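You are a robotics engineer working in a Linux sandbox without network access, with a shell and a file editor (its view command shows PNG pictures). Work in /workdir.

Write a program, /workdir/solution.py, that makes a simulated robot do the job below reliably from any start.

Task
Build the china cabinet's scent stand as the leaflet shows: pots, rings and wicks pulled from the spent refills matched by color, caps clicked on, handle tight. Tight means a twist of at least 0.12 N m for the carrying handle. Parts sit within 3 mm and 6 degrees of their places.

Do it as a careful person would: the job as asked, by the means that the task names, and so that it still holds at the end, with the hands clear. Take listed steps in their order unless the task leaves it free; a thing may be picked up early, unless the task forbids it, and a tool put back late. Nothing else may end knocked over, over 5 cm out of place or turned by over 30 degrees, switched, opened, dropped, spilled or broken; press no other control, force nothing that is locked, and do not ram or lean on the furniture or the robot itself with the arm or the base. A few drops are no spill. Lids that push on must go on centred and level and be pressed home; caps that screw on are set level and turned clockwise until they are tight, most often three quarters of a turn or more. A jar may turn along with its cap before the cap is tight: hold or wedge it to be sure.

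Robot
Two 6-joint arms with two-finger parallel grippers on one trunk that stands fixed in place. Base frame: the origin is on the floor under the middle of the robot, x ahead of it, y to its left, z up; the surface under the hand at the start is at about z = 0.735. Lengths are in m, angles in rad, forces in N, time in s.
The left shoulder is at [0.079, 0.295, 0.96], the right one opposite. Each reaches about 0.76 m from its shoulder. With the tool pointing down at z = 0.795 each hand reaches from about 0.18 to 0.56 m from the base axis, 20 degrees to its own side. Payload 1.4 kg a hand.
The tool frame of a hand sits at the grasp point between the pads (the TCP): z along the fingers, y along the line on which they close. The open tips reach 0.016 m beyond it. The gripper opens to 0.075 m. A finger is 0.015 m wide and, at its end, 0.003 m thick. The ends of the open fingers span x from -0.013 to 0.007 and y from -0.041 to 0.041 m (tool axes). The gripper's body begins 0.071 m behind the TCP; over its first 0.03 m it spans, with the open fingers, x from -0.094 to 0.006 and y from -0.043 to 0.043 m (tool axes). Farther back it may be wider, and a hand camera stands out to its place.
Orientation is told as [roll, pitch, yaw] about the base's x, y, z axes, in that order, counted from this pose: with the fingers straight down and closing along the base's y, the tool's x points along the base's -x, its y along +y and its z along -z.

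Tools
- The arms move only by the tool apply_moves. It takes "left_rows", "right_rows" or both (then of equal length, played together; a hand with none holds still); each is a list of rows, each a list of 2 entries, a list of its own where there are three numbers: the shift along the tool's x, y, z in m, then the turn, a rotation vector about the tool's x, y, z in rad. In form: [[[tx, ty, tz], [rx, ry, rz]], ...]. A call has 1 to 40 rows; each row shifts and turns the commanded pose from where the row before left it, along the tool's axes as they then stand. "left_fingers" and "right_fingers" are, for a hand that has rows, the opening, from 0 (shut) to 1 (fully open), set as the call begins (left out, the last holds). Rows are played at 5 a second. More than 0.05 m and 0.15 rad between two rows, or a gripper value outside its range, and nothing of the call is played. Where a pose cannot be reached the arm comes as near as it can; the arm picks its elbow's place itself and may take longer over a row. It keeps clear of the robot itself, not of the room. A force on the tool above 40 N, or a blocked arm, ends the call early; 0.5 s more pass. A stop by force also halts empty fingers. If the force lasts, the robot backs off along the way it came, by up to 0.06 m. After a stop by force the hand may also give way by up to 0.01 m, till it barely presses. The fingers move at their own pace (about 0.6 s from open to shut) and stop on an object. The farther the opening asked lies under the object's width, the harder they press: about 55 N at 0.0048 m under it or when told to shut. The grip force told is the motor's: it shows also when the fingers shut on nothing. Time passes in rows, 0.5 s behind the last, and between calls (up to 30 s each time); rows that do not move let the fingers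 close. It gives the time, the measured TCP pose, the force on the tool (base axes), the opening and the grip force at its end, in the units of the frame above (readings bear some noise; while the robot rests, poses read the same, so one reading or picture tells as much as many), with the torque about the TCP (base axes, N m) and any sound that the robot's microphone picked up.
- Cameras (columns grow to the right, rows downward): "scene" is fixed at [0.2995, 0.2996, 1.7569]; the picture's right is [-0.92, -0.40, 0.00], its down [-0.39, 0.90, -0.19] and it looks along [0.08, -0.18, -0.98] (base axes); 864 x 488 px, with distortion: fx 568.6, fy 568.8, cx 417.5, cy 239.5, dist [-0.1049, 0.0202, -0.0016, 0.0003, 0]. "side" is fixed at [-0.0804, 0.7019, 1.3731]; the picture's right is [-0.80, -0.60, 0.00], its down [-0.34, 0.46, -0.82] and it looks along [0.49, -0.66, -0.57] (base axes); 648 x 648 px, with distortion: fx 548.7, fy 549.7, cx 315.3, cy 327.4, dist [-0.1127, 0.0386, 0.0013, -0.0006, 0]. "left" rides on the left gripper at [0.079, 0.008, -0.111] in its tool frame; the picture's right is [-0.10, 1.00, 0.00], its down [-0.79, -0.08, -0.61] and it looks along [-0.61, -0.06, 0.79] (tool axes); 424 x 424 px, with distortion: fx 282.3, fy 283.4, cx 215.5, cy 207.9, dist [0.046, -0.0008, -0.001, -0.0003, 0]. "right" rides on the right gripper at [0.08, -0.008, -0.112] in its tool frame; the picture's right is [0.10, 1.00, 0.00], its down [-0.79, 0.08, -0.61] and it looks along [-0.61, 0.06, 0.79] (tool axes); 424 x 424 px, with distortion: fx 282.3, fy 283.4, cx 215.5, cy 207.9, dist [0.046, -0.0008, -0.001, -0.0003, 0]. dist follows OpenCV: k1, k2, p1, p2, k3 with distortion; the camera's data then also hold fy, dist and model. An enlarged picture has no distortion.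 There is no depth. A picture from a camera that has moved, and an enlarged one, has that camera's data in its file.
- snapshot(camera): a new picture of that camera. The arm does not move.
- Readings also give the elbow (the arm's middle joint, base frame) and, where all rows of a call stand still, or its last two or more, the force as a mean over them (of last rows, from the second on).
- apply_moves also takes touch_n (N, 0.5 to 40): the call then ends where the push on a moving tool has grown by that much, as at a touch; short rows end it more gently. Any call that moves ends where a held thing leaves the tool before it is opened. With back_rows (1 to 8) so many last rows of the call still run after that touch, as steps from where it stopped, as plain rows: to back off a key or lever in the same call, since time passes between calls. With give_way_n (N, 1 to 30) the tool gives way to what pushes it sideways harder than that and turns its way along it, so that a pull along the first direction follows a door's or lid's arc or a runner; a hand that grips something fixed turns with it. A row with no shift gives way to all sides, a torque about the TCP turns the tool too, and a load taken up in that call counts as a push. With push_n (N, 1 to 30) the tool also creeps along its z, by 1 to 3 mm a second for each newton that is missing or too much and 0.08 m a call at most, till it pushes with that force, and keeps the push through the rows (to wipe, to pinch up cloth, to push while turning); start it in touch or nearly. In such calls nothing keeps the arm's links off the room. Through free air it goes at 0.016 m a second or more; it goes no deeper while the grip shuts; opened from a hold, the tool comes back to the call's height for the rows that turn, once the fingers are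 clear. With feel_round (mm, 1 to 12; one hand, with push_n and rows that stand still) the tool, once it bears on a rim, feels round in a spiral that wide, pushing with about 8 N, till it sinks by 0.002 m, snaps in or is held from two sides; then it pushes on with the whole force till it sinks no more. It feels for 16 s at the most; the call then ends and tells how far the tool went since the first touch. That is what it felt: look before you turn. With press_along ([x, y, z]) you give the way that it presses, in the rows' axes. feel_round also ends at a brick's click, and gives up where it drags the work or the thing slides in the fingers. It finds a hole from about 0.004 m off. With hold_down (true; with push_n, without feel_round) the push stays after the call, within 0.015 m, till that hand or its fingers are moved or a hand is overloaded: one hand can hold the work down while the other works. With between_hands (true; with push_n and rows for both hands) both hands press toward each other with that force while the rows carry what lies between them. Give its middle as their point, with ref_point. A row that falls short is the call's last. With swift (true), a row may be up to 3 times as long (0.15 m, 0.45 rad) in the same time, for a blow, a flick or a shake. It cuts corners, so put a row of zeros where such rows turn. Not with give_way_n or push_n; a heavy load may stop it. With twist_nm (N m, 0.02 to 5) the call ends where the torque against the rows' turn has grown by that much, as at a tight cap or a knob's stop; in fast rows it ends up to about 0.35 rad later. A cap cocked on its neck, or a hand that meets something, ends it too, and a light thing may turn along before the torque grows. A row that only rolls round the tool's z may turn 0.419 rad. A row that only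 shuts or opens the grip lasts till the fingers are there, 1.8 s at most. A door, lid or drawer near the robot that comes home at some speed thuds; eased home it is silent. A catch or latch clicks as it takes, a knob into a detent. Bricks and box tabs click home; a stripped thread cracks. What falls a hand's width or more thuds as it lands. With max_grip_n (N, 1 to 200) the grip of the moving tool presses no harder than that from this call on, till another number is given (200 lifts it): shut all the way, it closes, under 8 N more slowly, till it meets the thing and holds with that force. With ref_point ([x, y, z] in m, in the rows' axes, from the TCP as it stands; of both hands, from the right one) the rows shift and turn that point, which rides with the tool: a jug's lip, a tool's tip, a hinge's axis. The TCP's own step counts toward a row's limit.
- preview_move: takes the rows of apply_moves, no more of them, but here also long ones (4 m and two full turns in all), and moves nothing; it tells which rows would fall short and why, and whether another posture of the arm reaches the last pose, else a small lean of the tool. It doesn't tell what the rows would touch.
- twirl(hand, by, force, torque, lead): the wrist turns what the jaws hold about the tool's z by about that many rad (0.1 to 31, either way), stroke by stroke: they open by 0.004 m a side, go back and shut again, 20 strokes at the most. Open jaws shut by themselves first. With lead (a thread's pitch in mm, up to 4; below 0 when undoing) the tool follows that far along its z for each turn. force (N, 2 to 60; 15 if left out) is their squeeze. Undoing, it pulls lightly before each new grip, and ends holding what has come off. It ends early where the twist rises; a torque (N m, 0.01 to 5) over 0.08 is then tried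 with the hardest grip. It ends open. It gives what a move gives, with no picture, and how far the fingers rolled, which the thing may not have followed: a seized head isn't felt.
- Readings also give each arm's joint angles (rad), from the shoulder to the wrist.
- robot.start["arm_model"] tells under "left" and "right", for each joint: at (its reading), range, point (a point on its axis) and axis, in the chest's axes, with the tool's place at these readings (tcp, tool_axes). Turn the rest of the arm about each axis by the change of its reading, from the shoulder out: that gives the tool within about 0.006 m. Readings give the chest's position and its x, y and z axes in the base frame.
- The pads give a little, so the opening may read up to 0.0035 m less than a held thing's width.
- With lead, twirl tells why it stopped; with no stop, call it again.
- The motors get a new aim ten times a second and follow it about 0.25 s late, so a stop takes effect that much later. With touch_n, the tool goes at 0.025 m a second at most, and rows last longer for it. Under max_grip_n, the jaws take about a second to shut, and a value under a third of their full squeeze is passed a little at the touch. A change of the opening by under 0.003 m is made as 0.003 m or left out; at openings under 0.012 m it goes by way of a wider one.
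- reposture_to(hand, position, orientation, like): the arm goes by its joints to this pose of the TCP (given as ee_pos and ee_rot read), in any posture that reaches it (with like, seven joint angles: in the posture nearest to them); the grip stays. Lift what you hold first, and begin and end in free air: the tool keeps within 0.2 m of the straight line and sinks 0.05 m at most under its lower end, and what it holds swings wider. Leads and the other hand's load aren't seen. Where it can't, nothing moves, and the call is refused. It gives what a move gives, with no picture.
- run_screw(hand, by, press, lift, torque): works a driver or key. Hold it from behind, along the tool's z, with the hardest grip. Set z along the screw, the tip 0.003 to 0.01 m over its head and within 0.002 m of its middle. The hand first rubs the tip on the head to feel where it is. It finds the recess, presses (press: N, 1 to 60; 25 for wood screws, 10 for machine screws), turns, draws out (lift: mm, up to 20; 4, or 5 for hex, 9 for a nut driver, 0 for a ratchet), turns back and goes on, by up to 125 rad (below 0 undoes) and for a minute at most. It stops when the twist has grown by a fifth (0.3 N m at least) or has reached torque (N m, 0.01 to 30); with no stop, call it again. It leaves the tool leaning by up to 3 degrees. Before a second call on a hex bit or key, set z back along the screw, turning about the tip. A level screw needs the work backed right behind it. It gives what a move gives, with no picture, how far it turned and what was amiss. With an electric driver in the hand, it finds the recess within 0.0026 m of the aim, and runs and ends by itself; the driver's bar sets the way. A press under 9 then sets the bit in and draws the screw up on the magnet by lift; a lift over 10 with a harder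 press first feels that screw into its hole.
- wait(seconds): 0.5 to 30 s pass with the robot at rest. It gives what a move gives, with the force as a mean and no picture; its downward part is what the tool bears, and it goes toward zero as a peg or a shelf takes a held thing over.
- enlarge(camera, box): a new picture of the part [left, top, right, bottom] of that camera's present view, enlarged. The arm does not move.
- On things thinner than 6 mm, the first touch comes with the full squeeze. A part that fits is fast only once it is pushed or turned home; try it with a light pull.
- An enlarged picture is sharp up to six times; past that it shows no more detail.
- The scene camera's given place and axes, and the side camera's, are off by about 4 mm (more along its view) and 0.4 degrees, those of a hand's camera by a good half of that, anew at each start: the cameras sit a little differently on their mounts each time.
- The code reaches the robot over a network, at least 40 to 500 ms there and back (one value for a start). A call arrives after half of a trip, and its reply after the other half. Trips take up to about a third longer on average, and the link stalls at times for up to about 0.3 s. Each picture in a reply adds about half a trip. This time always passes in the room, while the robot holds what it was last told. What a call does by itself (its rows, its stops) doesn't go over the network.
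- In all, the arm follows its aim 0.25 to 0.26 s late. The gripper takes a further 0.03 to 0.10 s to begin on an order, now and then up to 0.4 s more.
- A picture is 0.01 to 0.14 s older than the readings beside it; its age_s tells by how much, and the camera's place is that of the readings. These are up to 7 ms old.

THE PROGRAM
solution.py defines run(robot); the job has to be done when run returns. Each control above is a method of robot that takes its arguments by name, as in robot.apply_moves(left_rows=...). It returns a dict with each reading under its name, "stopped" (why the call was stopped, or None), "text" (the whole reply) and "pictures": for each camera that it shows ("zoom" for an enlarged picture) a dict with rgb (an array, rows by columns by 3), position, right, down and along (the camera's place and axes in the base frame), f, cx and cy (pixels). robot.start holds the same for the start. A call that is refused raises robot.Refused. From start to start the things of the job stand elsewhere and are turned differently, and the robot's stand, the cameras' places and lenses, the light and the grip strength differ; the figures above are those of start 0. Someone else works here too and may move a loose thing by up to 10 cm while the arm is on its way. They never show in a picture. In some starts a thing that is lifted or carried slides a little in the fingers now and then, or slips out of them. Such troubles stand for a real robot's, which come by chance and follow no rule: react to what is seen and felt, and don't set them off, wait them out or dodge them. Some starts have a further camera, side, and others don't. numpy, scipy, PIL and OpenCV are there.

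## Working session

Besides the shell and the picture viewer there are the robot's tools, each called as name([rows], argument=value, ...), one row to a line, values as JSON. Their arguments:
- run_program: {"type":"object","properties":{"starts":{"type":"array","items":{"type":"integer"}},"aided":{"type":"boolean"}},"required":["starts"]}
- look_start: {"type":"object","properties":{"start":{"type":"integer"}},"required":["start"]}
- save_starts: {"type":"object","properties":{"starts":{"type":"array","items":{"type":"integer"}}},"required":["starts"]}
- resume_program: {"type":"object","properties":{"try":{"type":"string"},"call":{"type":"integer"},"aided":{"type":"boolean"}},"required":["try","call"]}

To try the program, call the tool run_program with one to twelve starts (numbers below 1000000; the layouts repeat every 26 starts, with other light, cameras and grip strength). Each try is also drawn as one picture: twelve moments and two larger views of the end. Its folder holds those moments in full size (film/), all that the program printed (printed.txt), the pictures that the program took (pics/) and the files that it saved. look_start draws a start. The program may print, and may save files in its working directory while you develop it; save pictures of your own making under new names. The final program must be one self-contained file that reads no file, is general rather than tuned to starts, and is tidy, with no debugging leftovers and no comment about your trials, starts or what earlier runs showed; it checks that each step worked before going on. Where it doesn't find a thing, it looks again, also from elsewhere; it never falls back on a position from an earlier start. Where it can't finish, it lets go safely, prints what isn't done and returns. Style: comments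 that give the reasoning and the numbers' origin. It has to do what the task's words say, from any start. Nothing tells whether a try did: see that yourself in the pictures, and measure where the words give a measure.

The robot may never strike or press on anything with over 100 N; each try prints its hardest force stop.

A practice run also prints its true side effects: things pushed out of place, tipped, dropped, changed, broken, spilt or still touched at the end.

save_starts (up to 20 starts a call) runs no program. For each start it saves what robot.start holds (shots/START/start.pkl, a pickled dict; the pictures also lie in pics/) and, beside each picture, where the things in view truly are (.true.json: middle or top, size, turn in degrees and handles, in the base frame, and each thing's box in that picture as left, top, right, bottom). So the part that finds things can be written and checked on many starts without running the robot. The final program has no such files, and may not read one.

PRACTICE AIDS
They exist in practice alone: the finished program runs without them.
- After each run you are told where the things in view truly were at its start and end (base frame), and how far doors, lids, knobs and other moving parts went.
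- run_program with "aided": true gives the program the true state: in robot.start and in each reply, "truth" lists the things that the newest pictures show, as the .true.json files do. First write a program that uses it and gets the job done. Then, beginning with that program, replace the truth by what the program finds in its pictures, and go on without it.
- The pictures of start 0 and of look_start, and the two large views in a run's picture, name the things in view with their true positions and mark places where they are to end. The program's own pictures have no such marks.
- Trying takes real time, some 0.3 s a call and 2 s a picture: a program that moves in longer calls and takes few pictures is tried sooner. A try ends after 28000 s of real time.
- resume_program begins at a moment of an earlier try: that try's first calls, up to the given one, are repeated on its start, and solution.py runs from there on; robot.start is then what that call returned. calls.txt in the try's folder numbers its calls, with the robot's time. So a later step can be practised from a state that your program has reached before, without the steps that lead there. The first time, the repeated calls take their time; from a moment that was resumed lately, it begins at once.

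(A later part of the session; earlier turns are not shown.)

```bash
cd /workdir; cat src/e_sight.py src/f_plan.py
```

```text
# ---------------------------------------------------------------------- sight

AREA = np.array([[0.17, -0.55], [0.97, 0.65]])  # the part of the table that is searched
YAWS = np.arange(0, 360, 15) * DEG
ON_GROUND = spreads([0.01, 0.01, 1e-5], [1e-5, 1e-5, 0.1])
# The height on a part's axis of what catches the eye (mouth, collar, knob, colour), standing and lying.
EYE_CATCHERS = {POT: (0.06, 0.025), REFILL: (0.061, 0.066), BOTTLE: (0.061, 0.055), HANDLE: (0.12, 0.114),
                CAP: (0.035, 0.021), WICK: (0.08, 0.068)}
LIKELY = 0.58  # parts rate 0.65 to 0.95 from above, other things up to 0.6


def from_above(view, closer=()):
    """A view redrawn at 1 mm a pixel as if its camera looked straight down; the enlarged
    pictures in `closer` add detail. Each has its own exposure, which is evened out."""
    eye, size = view.pose.p, np.round((AREA[1] - AREA[0]) / MM).astype(int)
    grid = lattice(*(AREA[1, i] - np.arange(size[i]) * MM for i in (0, 1)), [MAT_Z]).reshape(*size, 3)
    coarse, seen = view.sample(view.pixel(grid), view.rgb), view.inside(grid, 1)
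    rgb = np.where(seen[..., None], coarse, np.median(view.rgb, (0, 1)).astype(np.uint8))
    for tile in closer:
        within = tile.inside(grid, 1) & seen
        fine = tile.sample(tile.pixel(grid), tile.rgb)[within]
        rgb[within] = np.clip(fine * (coarse[within].mean(0) / fine.mean(0)), 0, 255)
    cy, cx = (AREA[1] - eye[:2]) / MM
    return View(dict(rgb=rgb, position=eye, right=-EYE[1], down=-EYE[0], along=-UP, f=(eye[2] - MAT_Z) / MM, cx=cx, cy=cy))


def grey_of(view, points):
    """The median colour at points of which most are on the bare mat."""
    return np.median(view.sample(view.pixel(points[view.inside(points)])[None])[0], 0)


def lying(solid, point, yaw, at):
    """The pose of a part on its side, with height `at` of its axis over a point on the ground."""
    R = turn(UP * yaw) @ turn([0, np.pi / 2, 0])
    return Pose(point + UP * solid.radius - R[:, 2] * at, R)


def ring_shift(view, stand, pivot, span=40):
    """First guess for a hand not yet calibrated: the turn about the camera that best lays
    the rings of the model on their colours. 40 px are 8 degrees."""
    steps = np.arange(-span, span + 1, 2.0)
    shifts = np.stack(np.meshgrid(steps, steps), -1).reshape(-1, 2)
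    blurred, score = cv2.GaussianBlur(view.smooth, (0, 0), 2.5), 0
    for colour, corner in RING_CORNERS.items():
        hue = np.clip(blurred @ HUES[colour].astype(np.float32), 0, 40)
        for radius, sign in ((0.022, 1), (0.010, -1)):
            uv = view.pixel(stand(np.r_[corner, 0] * RING_OUT + radius * spokes(16) + 0.005 * UP))
            score = score + sign * view.sample(uv[None] + shifts[:, None], hue).sum(1)
    rotation = cross(unit(stand.p - view.pose.p), view.ray(view.pixel(stand.p) + shifts[np.argmax(score)]))
    return np.r_[cross(rotation, pivot - view.pose.p), rotation]


class Eyes:
    def __init__(self, robot, room, arms):
        self.robot, self.room, self.arms = robot, room, arms
        self.latest = None  # the clues of the last close look

    # ---- the whole table

    def overview(self):
        """The scene camera's view from above, made of enlarged tiles of about 1 mm a pixel."""
        wide = View(self.robot.snapshot(camera="scene")["pictures"]["scene"])
        uv = wide.pixel(lattice(*(np.arange(*AREA[:, i], 0.02) for i in (0, 1)), [MAT_Z]))
        limit = np.array([wide.width, wide.height])
        tile = limit * min(1, 1.1 * wide.f[0] * MM / wide.depth(UP * MAT_Z + [0.45, 0, 0]))
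        low, high = np.maximum(uv.min(0), 0), np.minimum(uv.max(0), limit)
        counts = np.ceil((high - low - 0.06 * tile) / (0.94 * tile)).astype(int)
        corners = np.clip(lattice(*(np.linspace(low[i], high[i] - tile[i], counts[i]) for i in (0, 1))), 0, limit - tile)
        boxes = [[int(v) for v in (*c, *(c + tile))] for c in corners if ((uv > c) & (uv < c + tile)).all(1).mean() > 0.03]
        return from_above(wide, [View(self.robot.enlarge(camera="scene", box=box)["pictures"]["zoom"]) for box in boxes])

    def find_fixtures(self, top):
        """The stand by its four rings, the mat round it, and the leaflet behind."""
        room = self.room
        clues = Clues(top, grey_of(top, lattice(np.arange(0.28, 0.58, 0.01), span(0.33, 0.01), [MAT_Z])), 4)

        def find(what, marks, edges, middle, yaws, half):
            shifts = lattice(span(half[0], 0.006), span(half[1], 0.006), [0])
            score, pose = clues.search(marks, [middle.spun(yaw) for yaw in yaws * DEG], shifts)
            fit = Fit(top, edges, pose, ON_GROUND, (6, 4, 3, 2))
            if score < 0.45 or fit.share < 0.35:
                raise Trouble(f"the {what} is not to be seen")
            return fit.pose

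        room.stand = find("stand", stand_marks, stand_edges, Pose([0.45, 0, PLATE_Z]), np.arange(0, 360, 6), (0.2, 0.3))
        room.mat = find("mat", lambda eye: [(1, None, mat_edges(eye))], mat_edges, Pose(flat(room.stand.p) + UP * MAT_Z),
                        span(10, 1), (0.1, 0.2))
        room.leaflet = find("leaflet", leaflet_marks, leaflet_edges, Pose([0.74, 0, TABLE_Z]), span(40, 2), (0.18, 0.35))

    def mat_grey(self, view):
        """The median colour of the mat; most of it is bare."""
        return grey_of(view, self.room.mat(lattice(span(0.14, 0.01), span(0.38, 0.01), [0])))

    def known(self):
        """Clouds of points on all that is no missing part."""
        room, end, rise = self.room, 1.05 * LEAFLET_HALF * EYE[1], 1.4 * LEAFLET_RISE  # with its title and its prop
        return [room.stand(lattice(*[[-PLATE_HALF, PLATE_HALF]] * 2, [0])),
                room.leaflet([end - 0.005 * EYE[0], -end - 0.005 * EYE[0], rise + end, rise - end]),
                *(t.pose(t.solid.skin) for t in room.things)]

    @staticmethod
    def spots(clues):
        """Pixels that catch the eye, within the arms' reach."""
        catchy, spots = np.maximum(blur(clues.maps[BUSY], 6), 0.6 * blur(clues.maps[TINTED], 2.5)), []
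        while catchy.max() > 0.45:
            v, u = np.unravel_index(catchy.argmax(), catchy.shape)
            cv2.circle(catchy, (int(u), int(v)), 22, 0, -1)
            spots.append((u, v))
        return [uv for uv in spots if norm(np.abs(clues.view.on_plane(uv, MAT_Z)[:2]) - [0.06, 0.3]) < 0.76]

    def match(self, clues, solid, uv, upright):
        """How well a standing or lying part explains a spot, and its pose."""
        at = EYE_CATCHERS[solid][not upright]
        point = clues.view.on_plane(uv, MAT_Z + (at if upright else solid.radius))
        point[2] = self.room.ground(point, 4 * MM)
        poses = [Pose(point)] if upright else [lying(solid, point, yaw, at) for yaw in YAWS]
        return clues.search(solid.marks, poses, lattice(span(0.012, 0.002), span(0.012, 0.002), [0]))

    def find_parts(self, top):
        """Looks for what is missing. Look-alikes are sought together, the easiest first, and
        then shared out by shape, by hue, and by where each was last."""
        room = self.room
        note('top', self, top)
        clues = Clues(top, self.mat_grey(top), 1)
        spots = self.spots(clues)
        for kinds in ([(POT, True)], [(REFILL, True), (BOTTLE, True)], [(CAP, True), (CAP, False), (HANDLE, True)],
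                      [(POT, False), (REFILL, False), (BOTTLE, False), (HANDLE, False), (WICK, False)]):
            wanted, known = [t for t in room.missing if t.solid in dict(kinds)], [top.outline(c) for c in self.known()]
            matches = []
            for uv in spots:
                for solid, upright in kinds:
                    if any(t.solid is solid for t in wanted) and not within(known, uv):
                        # A lying cap passes for a standing one, too; that saves trying every turn at every spot.
                        if upright or solid is not CAP or matches[-1][0] > 0.5:
                            matches.append((*self.match(clues, solid, uv, upright), solid, uv))
            matches.sort(key=lambda match: -match[0])
            rows = []  # for each object, its best match as each wanted thing
            for score, pose, solid, uv in matches:
                if score > LIKELY and not within(known, uv) and not within(known, top.pixel(pose(UP * EYE_CATCHERS[solid][1]))):
                    note('found', solid, score, pose)
                    known.append(top.outline(pose(solid.skin)))
                    own = [m for m in matches if m[3] == uv or within(known[-1:], m[3])]
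                    rows.append([next(m[:2] for m in own if m[2] is t.solid) for t in wanted])
            if rows:
                merits = [[score + self.tint(clues, t.solid, pose, t.colour) - (0.3 * norm(pose.p - t.pose.p) if t.pose else 0)
                           for t, (score, pose) in zip(wanted, row)] for row in rows]
                for i, k in zip(*linear_sum_assignment(merits, maximize=True)):
                    wanted[k].found_at(rows[i][k][1])
                    room.missing.remove(wanted[k])
                    room.loose.append(wanted[k])

    @staticmethod
    def tint(clues, solid, pose, colour):
        """How strongly a part's coloured zone shows a hue: about 1 in plain view."""
        points = pose(solid.coloured(pose.inv()(clues.view.pose.p)))
        if not len(points):
            return 0
        chroma = clues.view.sample(clues.view.pixel(points)[None], clues.chroma)[0].mean(0)
        return min(norm(chroma) / 0.3, 1) * (unit(chroma) @ HUES[colour])

    # ---- close looks

    def unhidden(self, arm, but=None):
        """A test for Fit: which points neither a hand nor any other part hides."""
        parts = [(t.solid, t.pose, t in self.room.built) for t in self.room.things if t is not but]
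        parts += [(a.thing.solid, a.pose @ a.held, False) for a in self.arms if a.thing and a.thing is not but]

        def shown(view, points):
            hidden = np.zeros(len(points), bool)
            for hand in self.arms:
                if hand is arm or but and hand.thing is but:
                    hidden |= hand.hides(view, points)
            for solid, pose, landmark in parts:
                margin, gap = (-0.25 * MM, 1.5 * MM) if landmark else (MM, 0)
                hidden |= solid.hides(pose.inv()(view.pose.p), pose.inv()(points), margin, gap)
            return ~hidden

        return shown

    def stand_model(self, eye):
        """The edges of the stand and of the pots that sit in it."""
        pots = [self.room.stand.inv() @ t.pose for t in self.room.built if t.solid is POT]
        return np.vstack([stand_edges(eye)] + [posed_edges(POT.edges(pot.inv()(eye)), pot) for pot in pots])

    def check_stand(self, top):
        """Follows the stand if it has been shifted or turned."""
        room = self.room

        def fit_from(pose):
            was = room.stand
            room.move_stand(pose)
            fit = Fit(top, self.stand_model, pose, ON_GROUND, (6, 4, 3, 2), shown=self.unhidden(None))
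            room.move_stand(was)
            return fit

        fit = fit_from(room.stand)
        if fit.share < 0.5:
            _, pose = Clues(top, self.mat_grey(top), 4).search(stand_marks, [room.stand.spun(yaw) for yaw in span(np.pi, 4 * DEG)],
                                                               lattice(span(0.12, 0.005), span(0.12, 0.005), [0]))
            fit = max(fit, fit_from(pose), key=lambda fit: fit.share)
        note('check', self, fit)
        if fit.share > 0.4 and norm(fit.pose.since(room.stand) * [1, 1, 1, 0, 0, PLATE_HALF]) > 1.5 * MM:
            room.move_stand(fit.pose)

    def sight_stand(self, arm):
        """Finds the hand from the stand."""
        view = arm.look()
        before = snap(self, arm)
        unhidden = self.unhidden(arm)
        # The pots have half a millimetre of play, which is several pixels from close by.
        located = arm.locate(view, self.stand_model, self.room.stand, lambda v, p: unhidden(v, p) & (v.depth(p) > 0.085))
        note('stand', self, arm, view, located, before)
        if located is None:
            raise Trouble("the stand is not where it was")

    def close_look(self, arm, thing, pose, pivot, turns, shifts, spread):
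        """Finds a part near a pose: first among turns about the pivot and shifts, then by its edges."""
        solid, shown = thing.solid, self.unhidden(arm, thing)
        reach = np.abs(shifts).max() + 4 * MM
        view = arm.look((pose(solid.skin[::5])[:, None] + reach * BEVELS).reshape(-1, 3))
        clues = self.latest = Clues(view, arm.grey, 3)
        twists, spins = np.c_[0 * turns, turns], [0]
        if solid is CAP:  # its slots are the best that a mirror has to show, but their spin is not known
            spins, about = np.arange(6) * SLOT_PITCH / 6, np.r_[cross(pose.z, pivot - pose.p), pose.z]
            spread = spread + np.outer(about, about) * (5 * DEG) ** 2
        # Of matches that are about as good, the one nearest to what was expected.
        inverse_spread = np.linalg.inv(spread)
        distance = ((twists @ inverse_spread) * twists).sum(1)[:, None] + ((shifts @ inverse_spread[:3, :3]) * shifts).sum(1)
        guesses = []
        for spin, (twist, handicap) in product(spins, zip(twists, 0.015 * np.minimum(distance, 6))):
            scores = clues.rate(solid.close_marks, pose.spun(spin).moved(twist, pivot), shifts, shown)
            k = (scores - handicap).argmax()
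            guesses.append((scores[k] - handicap[k], spin, np.r_[shifts[k], twist[3:]]))
        guesses = sorted(guesses, key=lambda guess: -guess[0])[:3 * len(spins)]
        # A mirror's outline is faint, and what it reflects is often taken for it: the handle's size tells no distance.
        fits = [Fit(view, solid.close_edges, pose.spun(spin), spread, (8, 6, 4, 3, 2), pivot, shown, start, solid is not HANDLE)
                for _, spin, start in guesses]
        fit = max(fits, key=lambda fit: fit.share - 0.01 * fit.twist @ inverse_spread @ fit.twist)
        note('close', self, arm, view, thing, pose, pivot, turns, shifts, spread, guesses[0][0], fits, fit)
        return fit.pose if guesses[0][0] > 0.35 and fit.share > (0.6 if solid is CAP else 0.25) else None

    def inspect(self, arm, thing, tilt=1 * DEG):
        """Looks at a part before the hand goes in. Its pose is then right as the hand has it."""
        eye = (arm.pose @ arm.camera).p
        ahead = unit(thing.middle - eye)
        across = unit(cross(ahead, UP))
        shifts = lattice(span(0.015, 0.0015), span(0.012, 0.0015), span(0.01, 0.01)) @ [across, cross(across, ahead), ahead]
        rise = 4 * MM if arm.other.thing is thing else 2 * MM
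        if thing.upright or arm.other.thing is thing:
            turns, spread = lattice(*[span(tilt, 6 * DEG)] * 2, [0]), spreads([6 * MM, 6 * MM, rise], tilt)
        else:
            turns, spread = lattice([0], [0], span(24 * DEG, 8 * DEG)), spreads([6 * MM, 6 * MM, rise], np.array([3, 3, 12]) * DEG)
        pose = self.close_look(arm, thing, thing.pose, thing.middle, turns, shifts, spread)
        if pose is None:
            raise Trouble(f"the {thing} is not where it was")
        thing.found_at(pose)

    def check_colour(self, thing):
        """From above, a part's colour may have been hidden. The last close look settles it."""
        if thing.solid in (POT, REFILL):
            colour = max(HUES, key=lambda name: self.tint(self.latest, thing.solid, thing.pose, name))
            twin = next((t for t in self.room.loose if t.solid is thing.solid and t.colour == colour), thing)
            thing.colour, twin.colour = twin.colour, thing.colour

    def in_hand(self, arm):
        """Finds how the held part sits. The pads leave it free to slide, and to turn about their line."""
        tool = arm.pose
        shifts = lattice(span(0.0075, 0.0015), [0], span(0.0075, 0.0015)) @ tool.R.T
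        turns = span(12 * DEG, 2 * DEG)[:, None] * tool.R[:, 1]
        spread = spreads(np.array([2, 0.5, 2]) * MM, np.array([1.5, 3, 1.5]) * DEG, tool.R)
        pose = self.close_look(arm, arm.thing, tool @ arm.held, tool.p, turns, shifts, spread)
        if pose is not None:
            arm.held = tool.inv() @ pose
        return pose is not None


# ------------------------------------------------------------------- planning

# Where along its axis a part is taken, how wide it is there, and how much wider the fingers open.
GRIPS = {POT: (0.033, 0.043, 0.018), REFILL: (0.083, 0.007, 0.020), WICK: (0.078, 0.007, 0.020),
         BOTTLE: (0.064, 0.019, 0.018), CAP: (0.021, 0.0315, 0.018), HANDLE: (0.114, 0.0286, 0.020)}
# How far over its seat a part meets the ring, mouth, neck or stud, and from where it is lined up.
ENTRY = {POT: (RING_TOP, 0.03), WICK: (0.052, 0.065), REFILL: (0, 0.08), BOTTLE: (0, 0.03), CAP: (0.009, 0.045),
         HANDLE: (0.008, 0.03)}
STAND_OFF = 0.055  # the hand looks from this far before it goes in, and leaves as far
LIFT = 0.04
SPINS = np.arange(0, 360, 12) * DEG
LEANS = np.array([0, 10, 20, 27, 33, 39, 45, 52, -12, -25, -40]) * DEG  # beyond 52 the camera meets the table
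# Costs: 1 is a gap of 6 mm, or a joint at the end of its range.
MOVE, NOTHING = 1.5, (np.inf, None)

# One move of a thing: an arm takes it with `grip` (the tool in the thing's frame) and carries
# it until the tool is at `rest`, or to its seat if that is None. `cost` covers all from there on.
Way = namedtuple("Way", "cost arm grip rest")


def grip_pose(solid, lean, upright=True):
    """A lean about the closing line keeps the pads flat on the part. On a lying part the hand
    stays far enough back for the fingertips to clear the ground."""
    return Pose(UP * GRIPS[solid][0], hand_down(0, lean)).back(0 if upright else max(0.023 - solid.radius, 0))


def widths_for(solid, grip):
    """The most that the jaws can have between them, and their opening for that. A cap is 15 mm
    longer across its corners than it is wide."""
    width = GRIPS[solid][1] + min(0.03 * abs(grip.R[2, 1]), 0.015)
    return width, width + GRIPS[solid][2]


def cheapest(options, surcharge, least=0.0):
    """The best of (cost, item) pairs, once a surcharge is added that is slow to work out.
    The search ends when no surcharge above `least` could do better."""
    best = NOTHING
    for cost, item in sorted(options, key=lambda option: option[0]):
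        if cost + least >= best[0]:
            break
        more, result = surcharge(item)
        if cost + more < best[0]:
            best = cost + more, result
    return best


def narrowness(gap):
    return np.inf if gap < 2 * MM else 2 * (max(0.013 - gap, 0) / 0.01) ** 2


def best_tool(space, options, stations):
    """The best of (cost, tool pose) pairs. stations(tool) lists the (tool, opening, load)
    that the hand passes through for it; all have to be within reach and clear."""
    reachable = []
    for cost, tool in options:
        slant = abs(tool.R[2, 1])  # fingers that close on a slant roll a lying thing away
        if slant < 0.3 and tool.z[2] < -0.3 and space.arm.joints_for(tool, 0.02) is not None:
            postures = [space.arm.joints_for(station[0], 0.02) for station in stations(tool)]
            if all(q is not None for q in postures):
                cost += sum(norm(tool.since(p) * [1, 1, 1, 0.1, 0.1, 0.1]) < 0.035 for p in space.room.shunned)
                reachable.append((cost + 6 * slant ** 2 + max(map(awkwardness, postures)), (tool, postures)))

    def surcharge(item):
        gap = Space.FAR
        for q, station in zip(item[1], stations(item[0])):
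            gap = min(gap, space.gap(q, *station, grazing=4))
            if narrowness(gap) == np.inf:
                break
        return narrowness(gap), item[0]

    return cheapest(reachable, surcharge, 0.1)


def plan_pick(space, options, opening):
    return best_tool(space, options, lambda tool: [(tool.back(d), opening, None) for d in (0, 0.02, STAND_OFF)]
                     + [(tool + UP * LIFT, opening, None)])


def plan_place(space, options, solid, held, hover=0.03):
    width = widths_for(solid, held.inv())[0]
    return best_tool(space, options, lambda tool: [(tool.back(d), width + 0.013, None) for d in (0, 0.02, STAND_OFF)]
                     + [(tool + UP * hover, width, (solid, held))])


def round_axis(pose, grip, spins=SPINS):
    """A grip on a turned part, from every side."""
    return [(0, pose.spun(spin) @ grip) for spin in spins]


class Planner:
    """Works out, backward from its seat, the moves that bring a thing there: it may have
    to be stood up first, and before that to be laid where and how a hand can stand it up."""

    def __init__(self, room, arms, thing, under=()):
        self.room, self.thing, self.solid, self.under = room, thing, thing.solid, under
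        self.spaces = {arm: Space(room, arm, [thing], other=False) for arm in arms}

    def spots(self, arm):
        """Places on the mat that are clear of everything, each with its cost for an arm."""
        others = np.vstack([t.pose(t.solid.skin[::4]) for t in self.room.things if t is not self.thing])
        spots = self.room.mat(lattice(span(0.12, 0.03), span(0.36, 0.03), [0]))
        spots = spots[self.room.ground(spots, 0.03) == MAT_Z]
        clear, far = cdist(spots[:, :2], others[:, :2]).min(1), norm((spots - arm.base)[:, :2])
        costs = 10 * np.maximum(0.08 - clear, 0) + 3 * np.abs(far - 0.42)
        return [(costs[i], tuple(spots[i])) for i in np.flatnonzero((clear > 0.04) & (far < 0.62))]

    def take(self, pose, ways):
        """The best of the ways for the thing at a pose, with the tool's pose for the grasp."""
        spins = SPINS
        if pose.z[2] < 0.9:
            spins = np.arctan2(pose.R[2, 1], pose.R[2, 0]) + np.array([-12, 0, 12, 168, 180, 192]) * DEG

        def surcharge(way):
            cost, tool = plan_pick(self.spaces[way.arm], round_axis(pose, way.grip, spins), widths_for(self.solid, way.grip)[1])
            return cost, (way, tool)

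        return cheapest([(way.cost, way) for way in ways], surcharge, 0.2)

    def seating(self, seat, grips):
        ways = []
        for arm in self.spaces:
            space = Space(self.room, arm, [self.thing, *self.under], other=False)
            for cost, grip in grips:
                more, _ = plan_place(space, round_axis(seat, grip), self.solid, grip.inv(), ENTRY[self.solid][1])
                ways.append(Way(cost + more, arm, grip, None))
        return [way for way in ways if way.cost < np.inf]

    def standing(self, later):
        """Ways to stand the thing where one of the later ways can take it. A lying thing is
        taken with the hand leaning one way, and set down with the hand leaning the other."""
        onward = cache(lambda spot: self.take(Pose(spot), later)[0])
        least, ways = min((way.cost for way in later), default=np.inf), []
        for arm, space in self.spaces.items():
            for lean in (10, 27, 42) if self.thing.upright else (46, 52, -40):
                grip = grip_pose(self.solid, lean * DEG, self.thing.upright)

                def surcharge(spot):
                    cost, tool = plan_place(space, round_axis(Pose(spot), grip), self.solid, grip.inv())
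                    return cost + (onward(spot) if tool else 0), tool

                cost, rest = cheapest(self.spots(arm), surcharge, least + 1)
                ways.append(Way(MOVE + cost, arm, grip, rest))
        return [way for way in ways if way.cost < np.inf]

    def laying(self, later):
        """The best way to lay a lying thing where a later way can take it or, failing that, just
        nearer. A cap is so nearly a ball that the jaws hold it at any angle to its axis; that lets
        the arm take it from its own side, at full stretch."""
        solid, height = self.solid, GRIPS[self.solid][0]
        yaw = np.arctan2(*self.thing.pose.z[[1, 0]])
        point = self.thing.pose(UP * height)
        pose = lying(solid, point - UP * solid.radius, yaw, height)
        least = min((way.cost for way in later), default=0)
        onward = cache(lambda spot, i: min(self.take(lying(solid, spot, YAWS[i], height), later)[0] - least, 5))
        grasps = []
        for (arm, space), askew in product(self.spaces.items(), YAWS if solid is CAP else (0, np.pi)):
            tools = [(100 * more, Pose(point, hand_down(yaw + askew, lean * DEG)).back(max(0.0215 - solid.radius, 0) + more))
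                     for lean in (10, 24, 32, 38, 43, 47, 50) for more in (0, 0.004)]
            cost, tool = plan_pick(space, tools, widths_for(solid, pose.inv() @ tools[0][1])[1])
            grasps.append((cost + 2 * min(abs(np.sin(askew)), 0.6), (arm, tool)))  # square on, the hold is surest

        def surcharge(grasp):
            arm, tool = grasp
            grip = pose.inv() @ tool

            def there(place):
                spot, i = place
                rest = lying(solid, spot, YAWS[i], height) @ grip
                cost = plan_place(self.spaces[arm], [(0, rest)], solid, grip.inv())[0]
                if cost < np.inf:  # it may come to lie a little askew
                    cost += np.mean([onward(spot, k % len(YAWS)) for k in (i - 1, i, i + 1)])
                return cost, rest

            cost, rest = cheapest([(cost, (spot, i)) for cost, spot in self.spots(arm) for i in range(len(YAWS))], there, 1.5)
            return MOVE + least + cost, (Way(cost, arm, grip, rest), tool)

        return cheapest(grasps, surcharge, MOVE + least + 2.5)

    def first_move(self, seat, leans):
        """The way and the grasp to begin with; None if there is none. `leans` lists (cost, lean) for the seat."""
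        def seating(upright):
            return self.seating(seat, [(cost, grip_pose(self.solid, lean, upright)) for cost, lean in leans])

        ways = seating(self.thing.upright)
        best, least = self.take(self.thing.pose, ways), min((way.cost for way in ways), default=0)
        if best[0] > least + MOVE + 1 and self.solid is not WICK:
            ways = self.standing(seating(True))
            best = min(best, self.take(self.thing.pose, ways), key=lambda option: option[0])
            if best[0] > min((way.cost for way in ways), default=0) + MOVE + 2 and not self.thing.upright:
                best = min(best, self.laying(ways), key=lambda option: option[0])
        return best[1]
```

```bash
cd /workdir; cat dev/xb.py dev/e31.py dev/full.py dev/b.sh dev/lg.py dev/cl.py dev/rc.py
```

```text
import pickle,time
np.set_printoptions(precision=4,suppress=True,linewidth=200)
LOG=[];LIMIT=[1300,3300]
SOLIDS=dict(POT=POT,BOTTLE=BOTTLE,REFILL=REFILL,WICK=WICK,CAP=CAP,HANDLE=HANDLE,STUD=STUD)
def sname(s): return [k for k,v in SOLIDS.items() if v is s][0]
class Pk(pickle.Pickler):
    def persistent_id(s,o): return sname(o) if isinstance(o,Solid) else None
class Un(pickle.Unpickler):
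    def persistent_load(s,k): return SOLIDS[k]
class Proxy:
    def __init__(s,robot): s.r=robot;s.n=0;s.start=robot.start;s.Refused=robot.Refused;s.last=None
    def __getattr__(s,k):
        if k.startswith('__') or k=='r': raise AttributeError(k)
        f=getattr(s.r,k)
        def g(**kw):
            s.n+=1
            if s.n>LIMIT[0] or time.time()-T0>LIMIT[1]: raise SystemExit('dev limit')
            s.last=f(**kw);s.t=s.last.get('t',getattr(s,'t',0))
            return s.last
        return g
    def __getstate__(s): return dict(n=s.n,start=s.start,last=None)
def ckpt(name,job):
    job.arms[0].call('wait',seconds=0.5)
    with open(f'ck_{name}.pkl','wb') as f: Pk(f).dump(job)
    print('CKPT',name,'call',job.robot.n,'t',job.arms[0].reply['t'],'cpu',round(time.process_time()))
def restore(run,name,robot):
    import glob
    job=Un(open(glob.glob(f'/workdir/runs/{run}*/ck_{name}.pkl')[0],'rb')).load();job.robot.r=robot.r;job.robot.Refused=robot.Refused;return job
def PR(p): return None if p is None else (p.p.copy(),p.R.copy())
def keep(tag,view,**k):
    if view is None: return None
    LOG.append(dict(tag=tag,rgb=view.rgb,p=view.pose.p,R=view.pose.R,f=view.f,c=view.centre,dist=view.dist,**k));return view
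def save(): pickle.dump(LOG,open('log.pkl','wb'))
def find(r,name): return [t for t in r['truth'] if name in t['name']]
def tr(robot,*names,cam='side'):
    r=robot.snapshot(camera=cam);return [(t['name'][:12],t['centre'],t['tilt'],t['yaw']) for name in names for t in find(r,name)]
def st(a,tag,why=None):
    extra=[l for l in a.reply['text'].split('\n') if not l.startswith(('left_','right_','chest','t:','left joints','right joints'))]
    print(tag,'t',a.reply['t'],'lag',np.round((a.aim.p-a.read.p)*1e3,1),'F',np.round(a.force,1),'T',a.torque,'w',a.width,a.reply[a.name+'_gripper_force'],'|',' ; '.join(extra)[:400])
def ball(P,r): return np.array(P)+r*np.vstack([EYE,-EYE])
def fixed_zoom(robot,cam,P,rad,tag):
    v=View(robot.start['pictures'][cam]);P=np.array(P);r=robot.enlarge(camera=cam,box=v.box_round(ball(P,rad),60));return keep(tag,View(r['pictures']['zoom']),truth=r.get('truth'))
def jl(a,tag=''):
    LOG.append(dict(tag='joint',name=a.name,note=tag,qa=inverse(a.base,a.aim),q=a.q,F=a.force,T=a.torque,base=a.base,read=PR(a.read),aim=PR(a.aim)))
run_job=run
def run(robot):
    import sys,types,os
    m=types.ModuleType(Proxy.__module__);m.__dict__.update(globals());sys.modules[Proxy.__module__]=m
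    try: main(Proxy(robot))
    finally: save()
# ---- hooks of the job
import io,types
class Sk(pickle.Pickler):
    def persistent_id(s,o):
        if isinstance(o,Solid): return sname(o)
        if isinstance(o,(Proxy,types.MethodType,partial,Clues)) or isinstance(o,types.FunctionType) and '<locals>' in o.__qualname__: return 'none'
        return None
    def reducer_override(s,o):
        if isinstance(o,View):
            d={k:v for k,v in o.__dict__.items() if k not in('rgb','smooth')};return (View.__new__,(View,),d) if 0 else (mkobj,('View',d))
        if isinstance(o,Arm): return (mkobj,('Arm',{}),{k:v for k,v in o.__dict__.items() if k!='reply'})
        return NotImplemented
def mkobj(n,d):
    c=globals()[n];o=c.__new__(c);o.__dict__.update(d);return o
def dumps(*o):
    f=io.BytesIO();Sk(f).dump(o);return f.getvalue()
def snap(eyes,arm,*more): return dumps(eyes,arm,*more)
T0=time.time();JOB=[]
def now():
    j=JOB[0];return f"[{j.robot.n:4d} t{getattr(j.robot,'t',0):5.0f} r{time.time()-T0:5.0f} c{time.process_time():4.0f}]"
KIND={'pot':'pot','refill':'wick','empty refill':'refill','wick':'wick','cap':'cap','handle':'handle'}
def truth_of(thing,pose=None,T=None):
    T=T if T is not None else (JOB[0].robot.last or {}).get('truth') or []
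    pose=pose or thing.pose
    c=pose(UP*(0.045 if thing.solid is REFILL else thing.solid.height/2))
    T=[t for t in T if KIND[thing.solid.name] in t['name']]
    if not T: return 'no truth'
    t=min(T,key=lambda t:norm(t['centre']-c))
    return f"est-true {np.round((c-t['centre'])*1e3,1)} tilt {np.arccos(np.clip(pose.z[2],-1,1))/DEG:.1f}/{t['tilt']} yaw {np.arctan2(pose.z[1],pose.z[0])/DEG:.0f}/{t['yaw']}"
def lean_of(arm): return round(np.arccos(np.clip(-arm.pose.z[2],-1,1))/DEG)
def jpg(rgb): return cv2.imencode('.webp',rgb,[cv2.IMWRITE_WEBP_QUALITY,101])[1].tobytes()
def keep2(tag,view,**k):
    LOG.append(dict(tag=tag,img=jpg(view.rgb),p=view.pose.p,R=view.pose.R,f=view.f,c=view.centre,dist=view.dist,n=JOB[0].robot.n,truth=(JOB[0].robot.last or {}).get('truth'),**k))
PRESS=[]
def note(tag,*a):
    if tag=='found': return
    if tag=='cal':
        print(now(),'cal',a[0].name,a[1],'err deg',np.round(a[0].errors[:6]/DEG,1),'shift',np.round(a[0].errors[10:13]*1e3,1))
    elif tag=='top': keep2('top',a[1],state=dumps(a[0]))
    elif tag=='survey':
        r=a[0].room;print(now(),'survey loose',len(r.loose),'built',len(r.built),'missing',[str(t) for t in r.missing])
    elif tag=='stand':
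        eyes,arm,view,located,before=a;keep2('stand',view,state=before,ok=located is not None)
        print(now(),'  stand',arm.name,'FAILED' if located is None else f'moved {np.round((located.pose@view.pose.inv())(eyes.room.stand.p)*1e3-eyes.room.stand.p*1e3,1)}')
    elif tag=='close':
        eyes,arm,view,thing,pose,pivot,turns,shifts,spread,score,found,fit=a
        keep2('close',view,state=dumps(eyes,arm,thing,pose,pivot,turns,shifts,spread),name=str(thing),held=arm.thing is thing,score=score,share=fit.share,fit=PR(fit.pose))
        print(now(),'  close',arm.name,thing,'held' if arm.thing is thing else '',f'score {score:.2f} share {fit.share:.2f}/{fit.count} moved',np.round(fit.twist[:3]*1e3,1),np.round(fit.twist[3:]/DEG,1),truth_of(thing,fit.pose))
    elif tag=='clasp': print(now(),'clasp',a[1].name,a[2],'lean',lean_of(a[1]),'w',a[1].width)
    elif tag=='down': print(now(),'down',a[1].name,a[2],a[2].pose.p)
    elif tag=='above': print(now(),'above',a[1].name,a[1].thing,'lean',lean_of(a[1]),'miss',np.round((a[1].pose(a[1].held.p)-a[2].p)*1e3,1))
    elif tag=='lowered': print(now(),'lowered',a[1].thing,'height',round(a[3]*1e3,1),'miss',np.round((a[1].pose(a[1].held.p)-a[2].p)*1e3,1)[:2])
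    elif tag=='left': print(now(),'left',a[2],'off seat',np.round((a[2].pose.p-a[3].p)*1e3,1))
    elif tag=='press': print(now(),'press',a[2],'lag',np.round((a[1].aim.p-a[1].read.p)*1e3),'F',a[1].force,'snap' in a[3])
    elif tag=='pull': print(now(),'pull',[l for l in a[2].split('\n') if 'heard' in l],'w',a[1].width)
    elif tag=='stroke': print(now(),'stroke turned',round(a[2]/DEG),'stops',a[3],'T',a[1].torque)
    elif tag=='check': print(now(),'check stand',f'share {a[1].share:.2f}/{a[1].count}',np.round(a[1].twist[:2]*1e3,1),round(a[1].twist[5]/DEG,1))
    elif tag=='plan': print(now(),'plan',a[1],a[2].arm.name,f'cost {a[2].cost:.1f} at',a[1].middle,'rest',a[2].rest and a[2].rest.p)
    elif tag=='job': JOB[:]=[a[0]];a[0].eyes.robot=a[0].robot
    else: print(now(),tag,*a)
# short jobs with faults put in; which ones depends on the order in which the starts come up
import os
def scenario(tag,n):
    for i in range(99):
        try: os.mkdir(f'/workdir/tmp/{tag}_{i}');return i%n
        except FileExistsError: pass
def with_faults(robot,wicks,drops,spin=0,stop_after=None):
    drops=list(drops);follow=Arm.follow
    def faulty(arm,way,pace=1.0):
        if arm.thing and drops and arm.thing.solid is drops[0][0] and not arm.other.thing is arm.thing and (drops[0][0] is not BOTTLE or arm.errand.__class__ is types.MethodType):
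            _,n=drops.pop(0);print(now(),'FAULT: dropping',arm.thing)
            n=min(n,len(way)-4);follow(arm,way[:max(n,2)],pace);thing=arm.thing;arm.thing=None
            play=arm.play;arm.play=lambda aims,**k: play(aims,0.06);follow(arm,way[max(n,2)-1:max(n,2)+3],1);del arm.play
            arm.thing=thing;arm.grip(0)
        follow(arm,way,pace)
    Arm.follow=faulty
    put_back=Job.put_back
    def turned(job,arm):
        arm.thing.home=arm.thing.home.spun(spin);put_back(job,arm)
    if spin: Job.put_back=turned
    undone=Job.undone
    def fewer(job):
        r=job.room
        for c in ORDER[wicks:]:
            if r.placed(POT,c) and not r.placed(WICK,c): r.built.append(Thing(WICK,r.ring(c)+UP*WICK_IN_POT,c))
        return [u for u in undone(job) if not stop_after or u[0] not in stop_after]
    Job.undone=fewer
    run_job(robot)
def main(robot):
    k=scenario('a',4);print('SCENARIO',k)
    with_faults(robot,*[(1,[],np.pi/2),(1,[(BOTTLE,3)]),(1,[(WICK,3)]),(1,[(REFILL,3),(HANDLE,2)])][k])
def main(robot): run_job(robot)
#!/bin/bash
# experiment build: library + helpers + given experiment files
cd /workdir; cat src/[a-g]_*.py dev/xb.py $(for f in "$@"; do echo dev/$f; done) > solution.py; python3 -m py_compile solution.py
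"""Reading the logs of whole jobs."""
import sys,glob,pickle,io,types,os
sys.path.insert(0,'/workdir/dev')
exec(''.join(open(f).read() for f in sorted(glob.glob('/workdir/src/[a-g]_*.py'))))
from mont import mont
np.set_printoptions(precision=4,suppress=True,linewidth=200)
SOLIDS=dict(POT=POT,BOTTLE=BOTTLE,REFILL=REFILL,WICK=WICK,CAP=CAP,HANDLE=HANDLE,STUD=STUD)
def mkobj(n,d):
    c=globals()[n];o=c.__new__(c);o.__dict__.update(d);return o
class Un(pickle.Unpickler):
    def persistent_load(s,k): return SOLIDS.get(k)
    def find_class(s,m,n):
        if n in globals() and not m.startswith(('numpy','builtins','copyreg','collections','scipy')): return globals()[n]
        return super().find_class(m,n)
def state(l): return Un(io.BytesIO(l['state'])).load()
def rgb_of(l): return l['rgb'] if 'rgb' in l else cv2.imdecode(np.frombuffer(l['img'],np.uint8),1)
def lview(l):
    R=l['R'];return View(dict(rgb=rgb_of(l),right=R[:,0],down=R[:,1],along=R[:,2],position=l['p'],f=l['f'][0],fy=l['f'][1],cx=l['c'][0],cy=l['c'][1],dist=l['dist']))
def load(run,*tags):
    d=sorted(glob.glob(f'/workdir/runs/{run}*'))[0]
    return [l for l in pickle.load(open(d+'/log.pkl','rb')) if not tags or l['tag'] in tags]
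def draw(view,points,scale=1,im=None,col=(0,255,255),rad=1):
    if im is None: im=cv2.resize(view.rgb[...,::-1],None,fx=scale,fy=scale,interpolation=cv2.INTER_CUBIC)
    if len(points):
        for u in view.pixel(np.array(points)):
            if np.abs(u).max()<5000: cv2.circle(im,tuple(int(x) for x in ((u+.5)*scale-.5)*8),int(rad*8),col,-1,cv2.LINE_AA,3)
    return im
def medges(model,pose,view): return posed_edges(model(pose.inv()(view.pose.p)),pose)[:,:3]
def label(im,t,y=26): cv2.putText(im,t,(4,y),0,.5,(0,0,0),3);cv2.putText(im,t,(4,y),0,.5,(0,255,255),1);return im
def note(*a): pass
def snap(*a): pass
# cl.py run cols scale n1 n2 ... : close looks with the fit drawn
exec(open('/workdir/dev/lg.py').read())
run,cols,scale=sys.argv[1:4];ns=[int(x) for x in sys.argv[4:]]
ims=[]
for l in load(run,'close','stand'):
    if l['n'] in ns:
        v=lview(l)
        if l['tag']=='close':
            st=state(l);im=draw(v,medges(st[2].solid.close_edges,Pose(*l['fit']),v)) if not os.environ.get('RAW') else v.rgb[...,::-1].copy()
        else:
            eyes,arm=state(l);E=medges(eyes.stand_model,eyes.room.stand,v);ok=eyes.unhidden(arm)(v,E)
            im=draw(v,E[ok],im=draw(v,E[~ok],col=(0,0,255),rad=.6))
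        ims.append(label(im,f"{l['n']} {l.get('name','')}"))
mont(ims,'/workdir/pics/m1.png',int(cols),float(scale),False)
# rc.py run name [n...] : replays the logged close looks with the present code
exec(open('/workdir/dev/lg.py').read())
import time
KIND={'pot':'pot','refill':'wick','empty refill':'refill','wick':'wick','cap':'cap','handle':'handle'}
OUT=[]
def note(tag,*a): OUT[:]=a
ims=[]
run,name=sys.argv[1:3];ns=[int(x) for x in sys.argv[3:]]
for l in load(run,'close'):
    if not l['name'].endswith(name) or ns and l['n'] not in ns: continue
    eyes,arm,thing,pose,pivot,turns,shifts,spread=state(l);v=lview(l);arm.look=lambda *a:v
    if os.environ.get('HELD') and int(os.environ['HELD'])!=l['held']: continue
    t0=time.time();ok=True
    if l['held']: ok=eyes.in_hand(arm)
    else:
        if thing.solid is CAP and not thing.upright and os.environ.get('FIXYAW'): pass
        try: eyes.inspect(arm,thing,*([np.sqrt(spread[3,3])] if thing.upright and thing.solid is not CAP else []))
        except Trouble: ok=False
    score,fits,fit=OUT[-3:];P=fit.pose
    c=P(UP*(0.045 if thing.solid is REFILL else thing.solid.height/2));T=[t for t in l['truth'] or [] if KIND[thing.solid.name] in t['name']]
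    t=min(T,key=lambda t:norm(t['centre']-c)) if T else dict(centre=c,tilt=-1,yaw=0)
    far=[f.share for f in fits if norm(f.pose.p-P.p)>2.5*MM or angle_between(f.pose.z,P.z)>6*DEG]
    print(l['n'],'H' if l['held'] else ' ','ok' if ok else 'NO',f"{time.time()-t0:.1f}s sc {score:.2f} sh {fit.share:.2f}/{fit.count} other {max(far,default=0):.2f} old {l['share']:.2f} mv",(fit.twist[:3]*1e3).round(1),'e-t',((c-t['centre'])*1e3).round(1),f"tilt {np.arccos(np.clip(P.z[2],-1,1))/DEG:.1f}/{t['tilt']} yaw {np.arctan2(pose.z[1],pose.z[0])/DEG:.0f}>{np.arctan2(P.z[1],P.z[0])/DEG:.0f}/{t['yaw']}",flush=True)
    ims.append(label(draw(v,medges(thing.solid.close_edges,P,v),rad=.9),f"{l['n']} {fit.share:.2f}"))
pickle.dump(ims,open('/tmp/ims.pkl','wb'))
mont(ims[:12],'/workdir/pics/m1.png',4,.85,False)
```

```bash
cd /workdir; wc runs/027_start*/printed.txt; grep -n -i "setback\|SCENARIO\|built\|Not done\|inject" runs/027_start*/printed.txt | cut -c1-200 | head -80
```

```text
  203  3933 18531 runs/027_start100/printed.txt
  224  4428 20450 runs/027_start80/printed.txt
  229  4545 21201 runs/027_start83/printed.txt
  251  4765 21905 runs/027_start91/printed.txt
  907 17671 82087 total
runs/027_start100/printed.txt:1:SCENARIO 2
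runs/027_start100/printed.txt:2:[   7 t    6 r   37 c  15] survey loose 13 built 0 missing []
runs/027_start100/printed.txt:17:[  60 t  100 r  142 c  24] survey loose 12 built 1 missing []
runs/027_start100/printed.txt:30:[  92 t  140 r  199 c  33] survey loose 11 built 3 missing []
runs/027_start100/printed.txt:43:[ 119 t  176 r  256 c  42] survey loose 10 built 5 missing []
runs/027_start100/printed.txt:56:[ 146 t  212 r  315 c  52] survey loose 9 built 7 missing []
runs/027_start100/printed.txt:66:Setback: the yellow wick has slipped from the left hand.
runs/027_start100/printed.txt:68:[ 177 t  271 r  419 c  63] survey loose 9 built 7 missing []
runs/027_start100/printed.txt:75:[ 201 t  320 r  514 c  73] survey loose 10 built 7 missing []
runs/027_start100/printed.txt:79:Setback: the fingers shut to 0.0 mm on the yellow wick.
runs/027_start100/printed.txt:81:[ 220 t  348 r  567 c  82] survey loose 10 built 7 missing []
runs/027_start100/printed.txt:85:Setback: the fingers shut to 0.0 mm on the yellow wick.
runs/027_start100/printed.txt:87:[ 239 t  376 r  619 c  92] survey loose 10 built 7 missing []
runs/027_start100/printed.txt:91:Setback: the fingers shut to 0.0 mm on the yellow wick.
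runs/027_start100/printed.txt:93:[ 258 t  405 r  669 c 101] survey loose 10 built 7 missing []
runs/027_start100/printed.txt:106:[ 290 t  452 r  744 c 109] survey loose 9 built 8 missing []
runs/027_start100/printed.txt:119:[ 321 t  496 r  818 c 119] survey loose 8 built 9 missing []
runs/027_start100/printed.txt:132:[ 356 t  544 r  895 c 128] survey loose 7 built 10 missing []
runs/027_start100/printed.txt:139:[ 375 t  582 r  954 c 138] survey loose 7 built 10 missing []
runs/027_start100/printed.txt:152:[ 405 t  623 r 1023 c 147] survey loose 6 built 11 missing []
runs/027_start100/printed.txt:155:Setback: the cap is not where it was.
runs/027_start100/printed.txt:157:[ 418 t  647 r 1049 c 154] survey loose 6 built 11 missing []
runs/027_start100/printed.txt:160:Setback: the cap is not where it was.
runs/027_start100/printed.txt:162:[ 431 t  670 r 1072 c 162] survey loose 6 built 11 missing []
runs/027_start100/printed.txt:165:Setback: the cap is not where it was.
runs/027_start100/printed.txt:167:[ 444 t  694 r 1094 c 170] survey loose 6 built 11 missing []
runs/027_start100/printed.txt:170:Setback: the cap is not where it was.
runs/027_start100/printed.txt:172:[ 457 t  718 r 1119 c 178] survey loose 6 built 11 missing []
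runs/027_start100/printed.txt:175:Setback: the cap is not where it was.
runs/027_start100/printed.txt:177:[ 470 t  742 r 1149 c 187] survey loose 6 built 11 missing []
runs/027_start100/printed.txt:180:Setback: the cap is not where it was.
runs/027_start100/printed.txt:182:[ 483 t  768 r 1182 c 197] survey loose 6 built 11 missing []
runs/027_start100/printed.txt:185:Setback: the cap is not where it was.
runs/027_start100/printed.txt:187:[ 496 t  792 r 1214 c 205] survey loose 6 built 11 missing []
runs/027_start100/printed.txt:190:Setback: the cap is not where it was.
runs/027_start100/printed.txt:192:[ 509 t  816 r 1245 c 214] survey loose 6 built 11 missing []
runs/027_start100/printed.txt:195:Setback: the cap is not where it was.
runs/027_start100/printed.txt:197:[ 522 t  848 r 1288 c 229] survey loose 6 built 11 missing []
runs/027_start100/printed.txt:200:Setback: the cap is not where it was.
runs/027_start100/printed.txt:202:[ 535 t  872 r 1321 c 238] survey loose 6 built 11 missing []
runs/027_start100/printed.txt:203:Not done: green cap, handle
runs/027_start80/printed.txt:1:SCENARIO 3
runs/027_start80/printed.txt:2:[   7 t    6 r   39 c  19] survey loose 13 built 0 missing []
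runs/027_start80/printed.txt:17:[  65 t  105 r  152 c  32] survey loose 12 built 1 missing []
runs/027_start80/printed.txt:30:[ 100 t  152 r  220 c  44] survey loose 11 built 3 missing []
runs/027_start80/printed.txt:43:[ 132 t  196 r  288 c  56] survey loose 10 built 5 missing []
runs/027_start80/printed.txt:56:[ 161 t  240 r  355 c  68] survey loose 9 built 7 missing []
runs/027_start80/printed.txt:62:Setback: the yellow refill has slipped from the left hand.
runs/027_start80/printed.txt:64:[ 185 t  276 r  402 c  79] survey loose 9 built 7 missing []
runs/027_start80/printed.txt:87:[ 251 t  387 r  612 c  95] survey loose 9 built 8 missing []
runs/027_start80/printed.txt:93:[ 271 t  436 r  681 c 113] survey loose 9 built 8 missing []
runs/027_start80/printed.txt:100:[ 292 t  481 r  749 c 128] survey loose 9 built 8 missing []
runs/027_start80/printed.txt:113:[ 320 t  526 r  824 c 141] survey loose 8 built 9 missing []
runs/027_start80/printed.txt:119:[ 341 t  569 r  881 c 153] survey loose 8 built 9 missing []
runs/027_start80/printed.txt:126:[ 361 t  612 r  944 c 166] survey loose 8 built 9 missing []
runs/027_start80/printed.txt:139:[ 393 t  661 r 1029 c 178] survey loose 7 built 10 missing []
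runs/027_start80/printed.txt:146:[ 413 t  701 r 1071 c 193] survey loose 7 built 10 missing []
runs/027_start80/printed.txt:167:[ 469 t  775 r 1181 c 211] survey loose 6 built 11 missing []
runs/027_start80/printed.txt:173:[ 487 t  809 r 1231 c 223] survey loose 6 built 11 missing []
runs/027_start80/printed.txt:180:[ 506 t  853 r 1299 c 236] survey loose 6 built 11 missing []
runs/027_start80/printed.txt:193:[ 540 t  900 r 1369 c 245] survey loose 5 built 12 missing []
runs/027_start80/printed.txt:198:Setback: the handle has slipped from the right hand.
runs/027_start80/printed.txt:200:[ 562 t  931 r 1411 c 249] survey loose 5 built 12 missing []
runs/027_start80/printed.txt:223:[ 643 t 1107 r 1721 c 255] survey loose 4 built 13 missing []
runs/027_start80/printed.txt:224:The scent stand is built.
runs/027_start83/printed.txt:1:SCENARIO 1
runs/027_start83/printed.txt:2:[   9 t    6 r   40 c  16] survey loose 13 built 0 missing []
runs/027_start83/printed.txt:17:[  64 t  122 r  169 c  27] survey loose 12 built 1 missing []
runs/027_start83/printed.txt:30:[  96 t  174 r  244 c  38] survey loose 11 built 3 missing []
runs/027_start83/printed.txt:43:[ 130 t  229 r  326 c  49] survey loose 10 built 5 missing []
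runs/027_start83/printed.txt:56:[ 162 t  282 r  401 c  59] survey loose 9 built 7 missing []
runs/027_start83/printed.txt:77:Setback: the yellow empty refill has slipped from the left hand.
runs/027_start83/printed.txt:79:[ 229 t  406 r  610 c  76] survey loose 9 built 8 missing []
runs/027_start83/printed.txt:83:Setback: the fingers shut to 0.0 mm on the yellow empty refill.
runs/027_start83/printed.txt:85:[ 246 t  445 r  658 c  89] survey loose 9 built 8 missing []
runs/027_start83/printed.txt:91:[ 266 t  495 r  720 c 100] survey loose 9 built 8 missing []
runs/027_start83/printed.txt:95:Setback: the fingers shut to 0.0 mm on the yellow empty refill.
runs/027_start83/printed.txt:97:[ 286 t  536 r  768 c 112] survey loose 9 built 8 missing []
runs/027_start83/printed.txt:104:[ 308 t  589 r  839 c 122] survey loose 9 built 8 missing []
runs/027_start83/printed.txt:111:[ 329 t  630 r  899 c 131] survey loose 9 built 8 missing []
```

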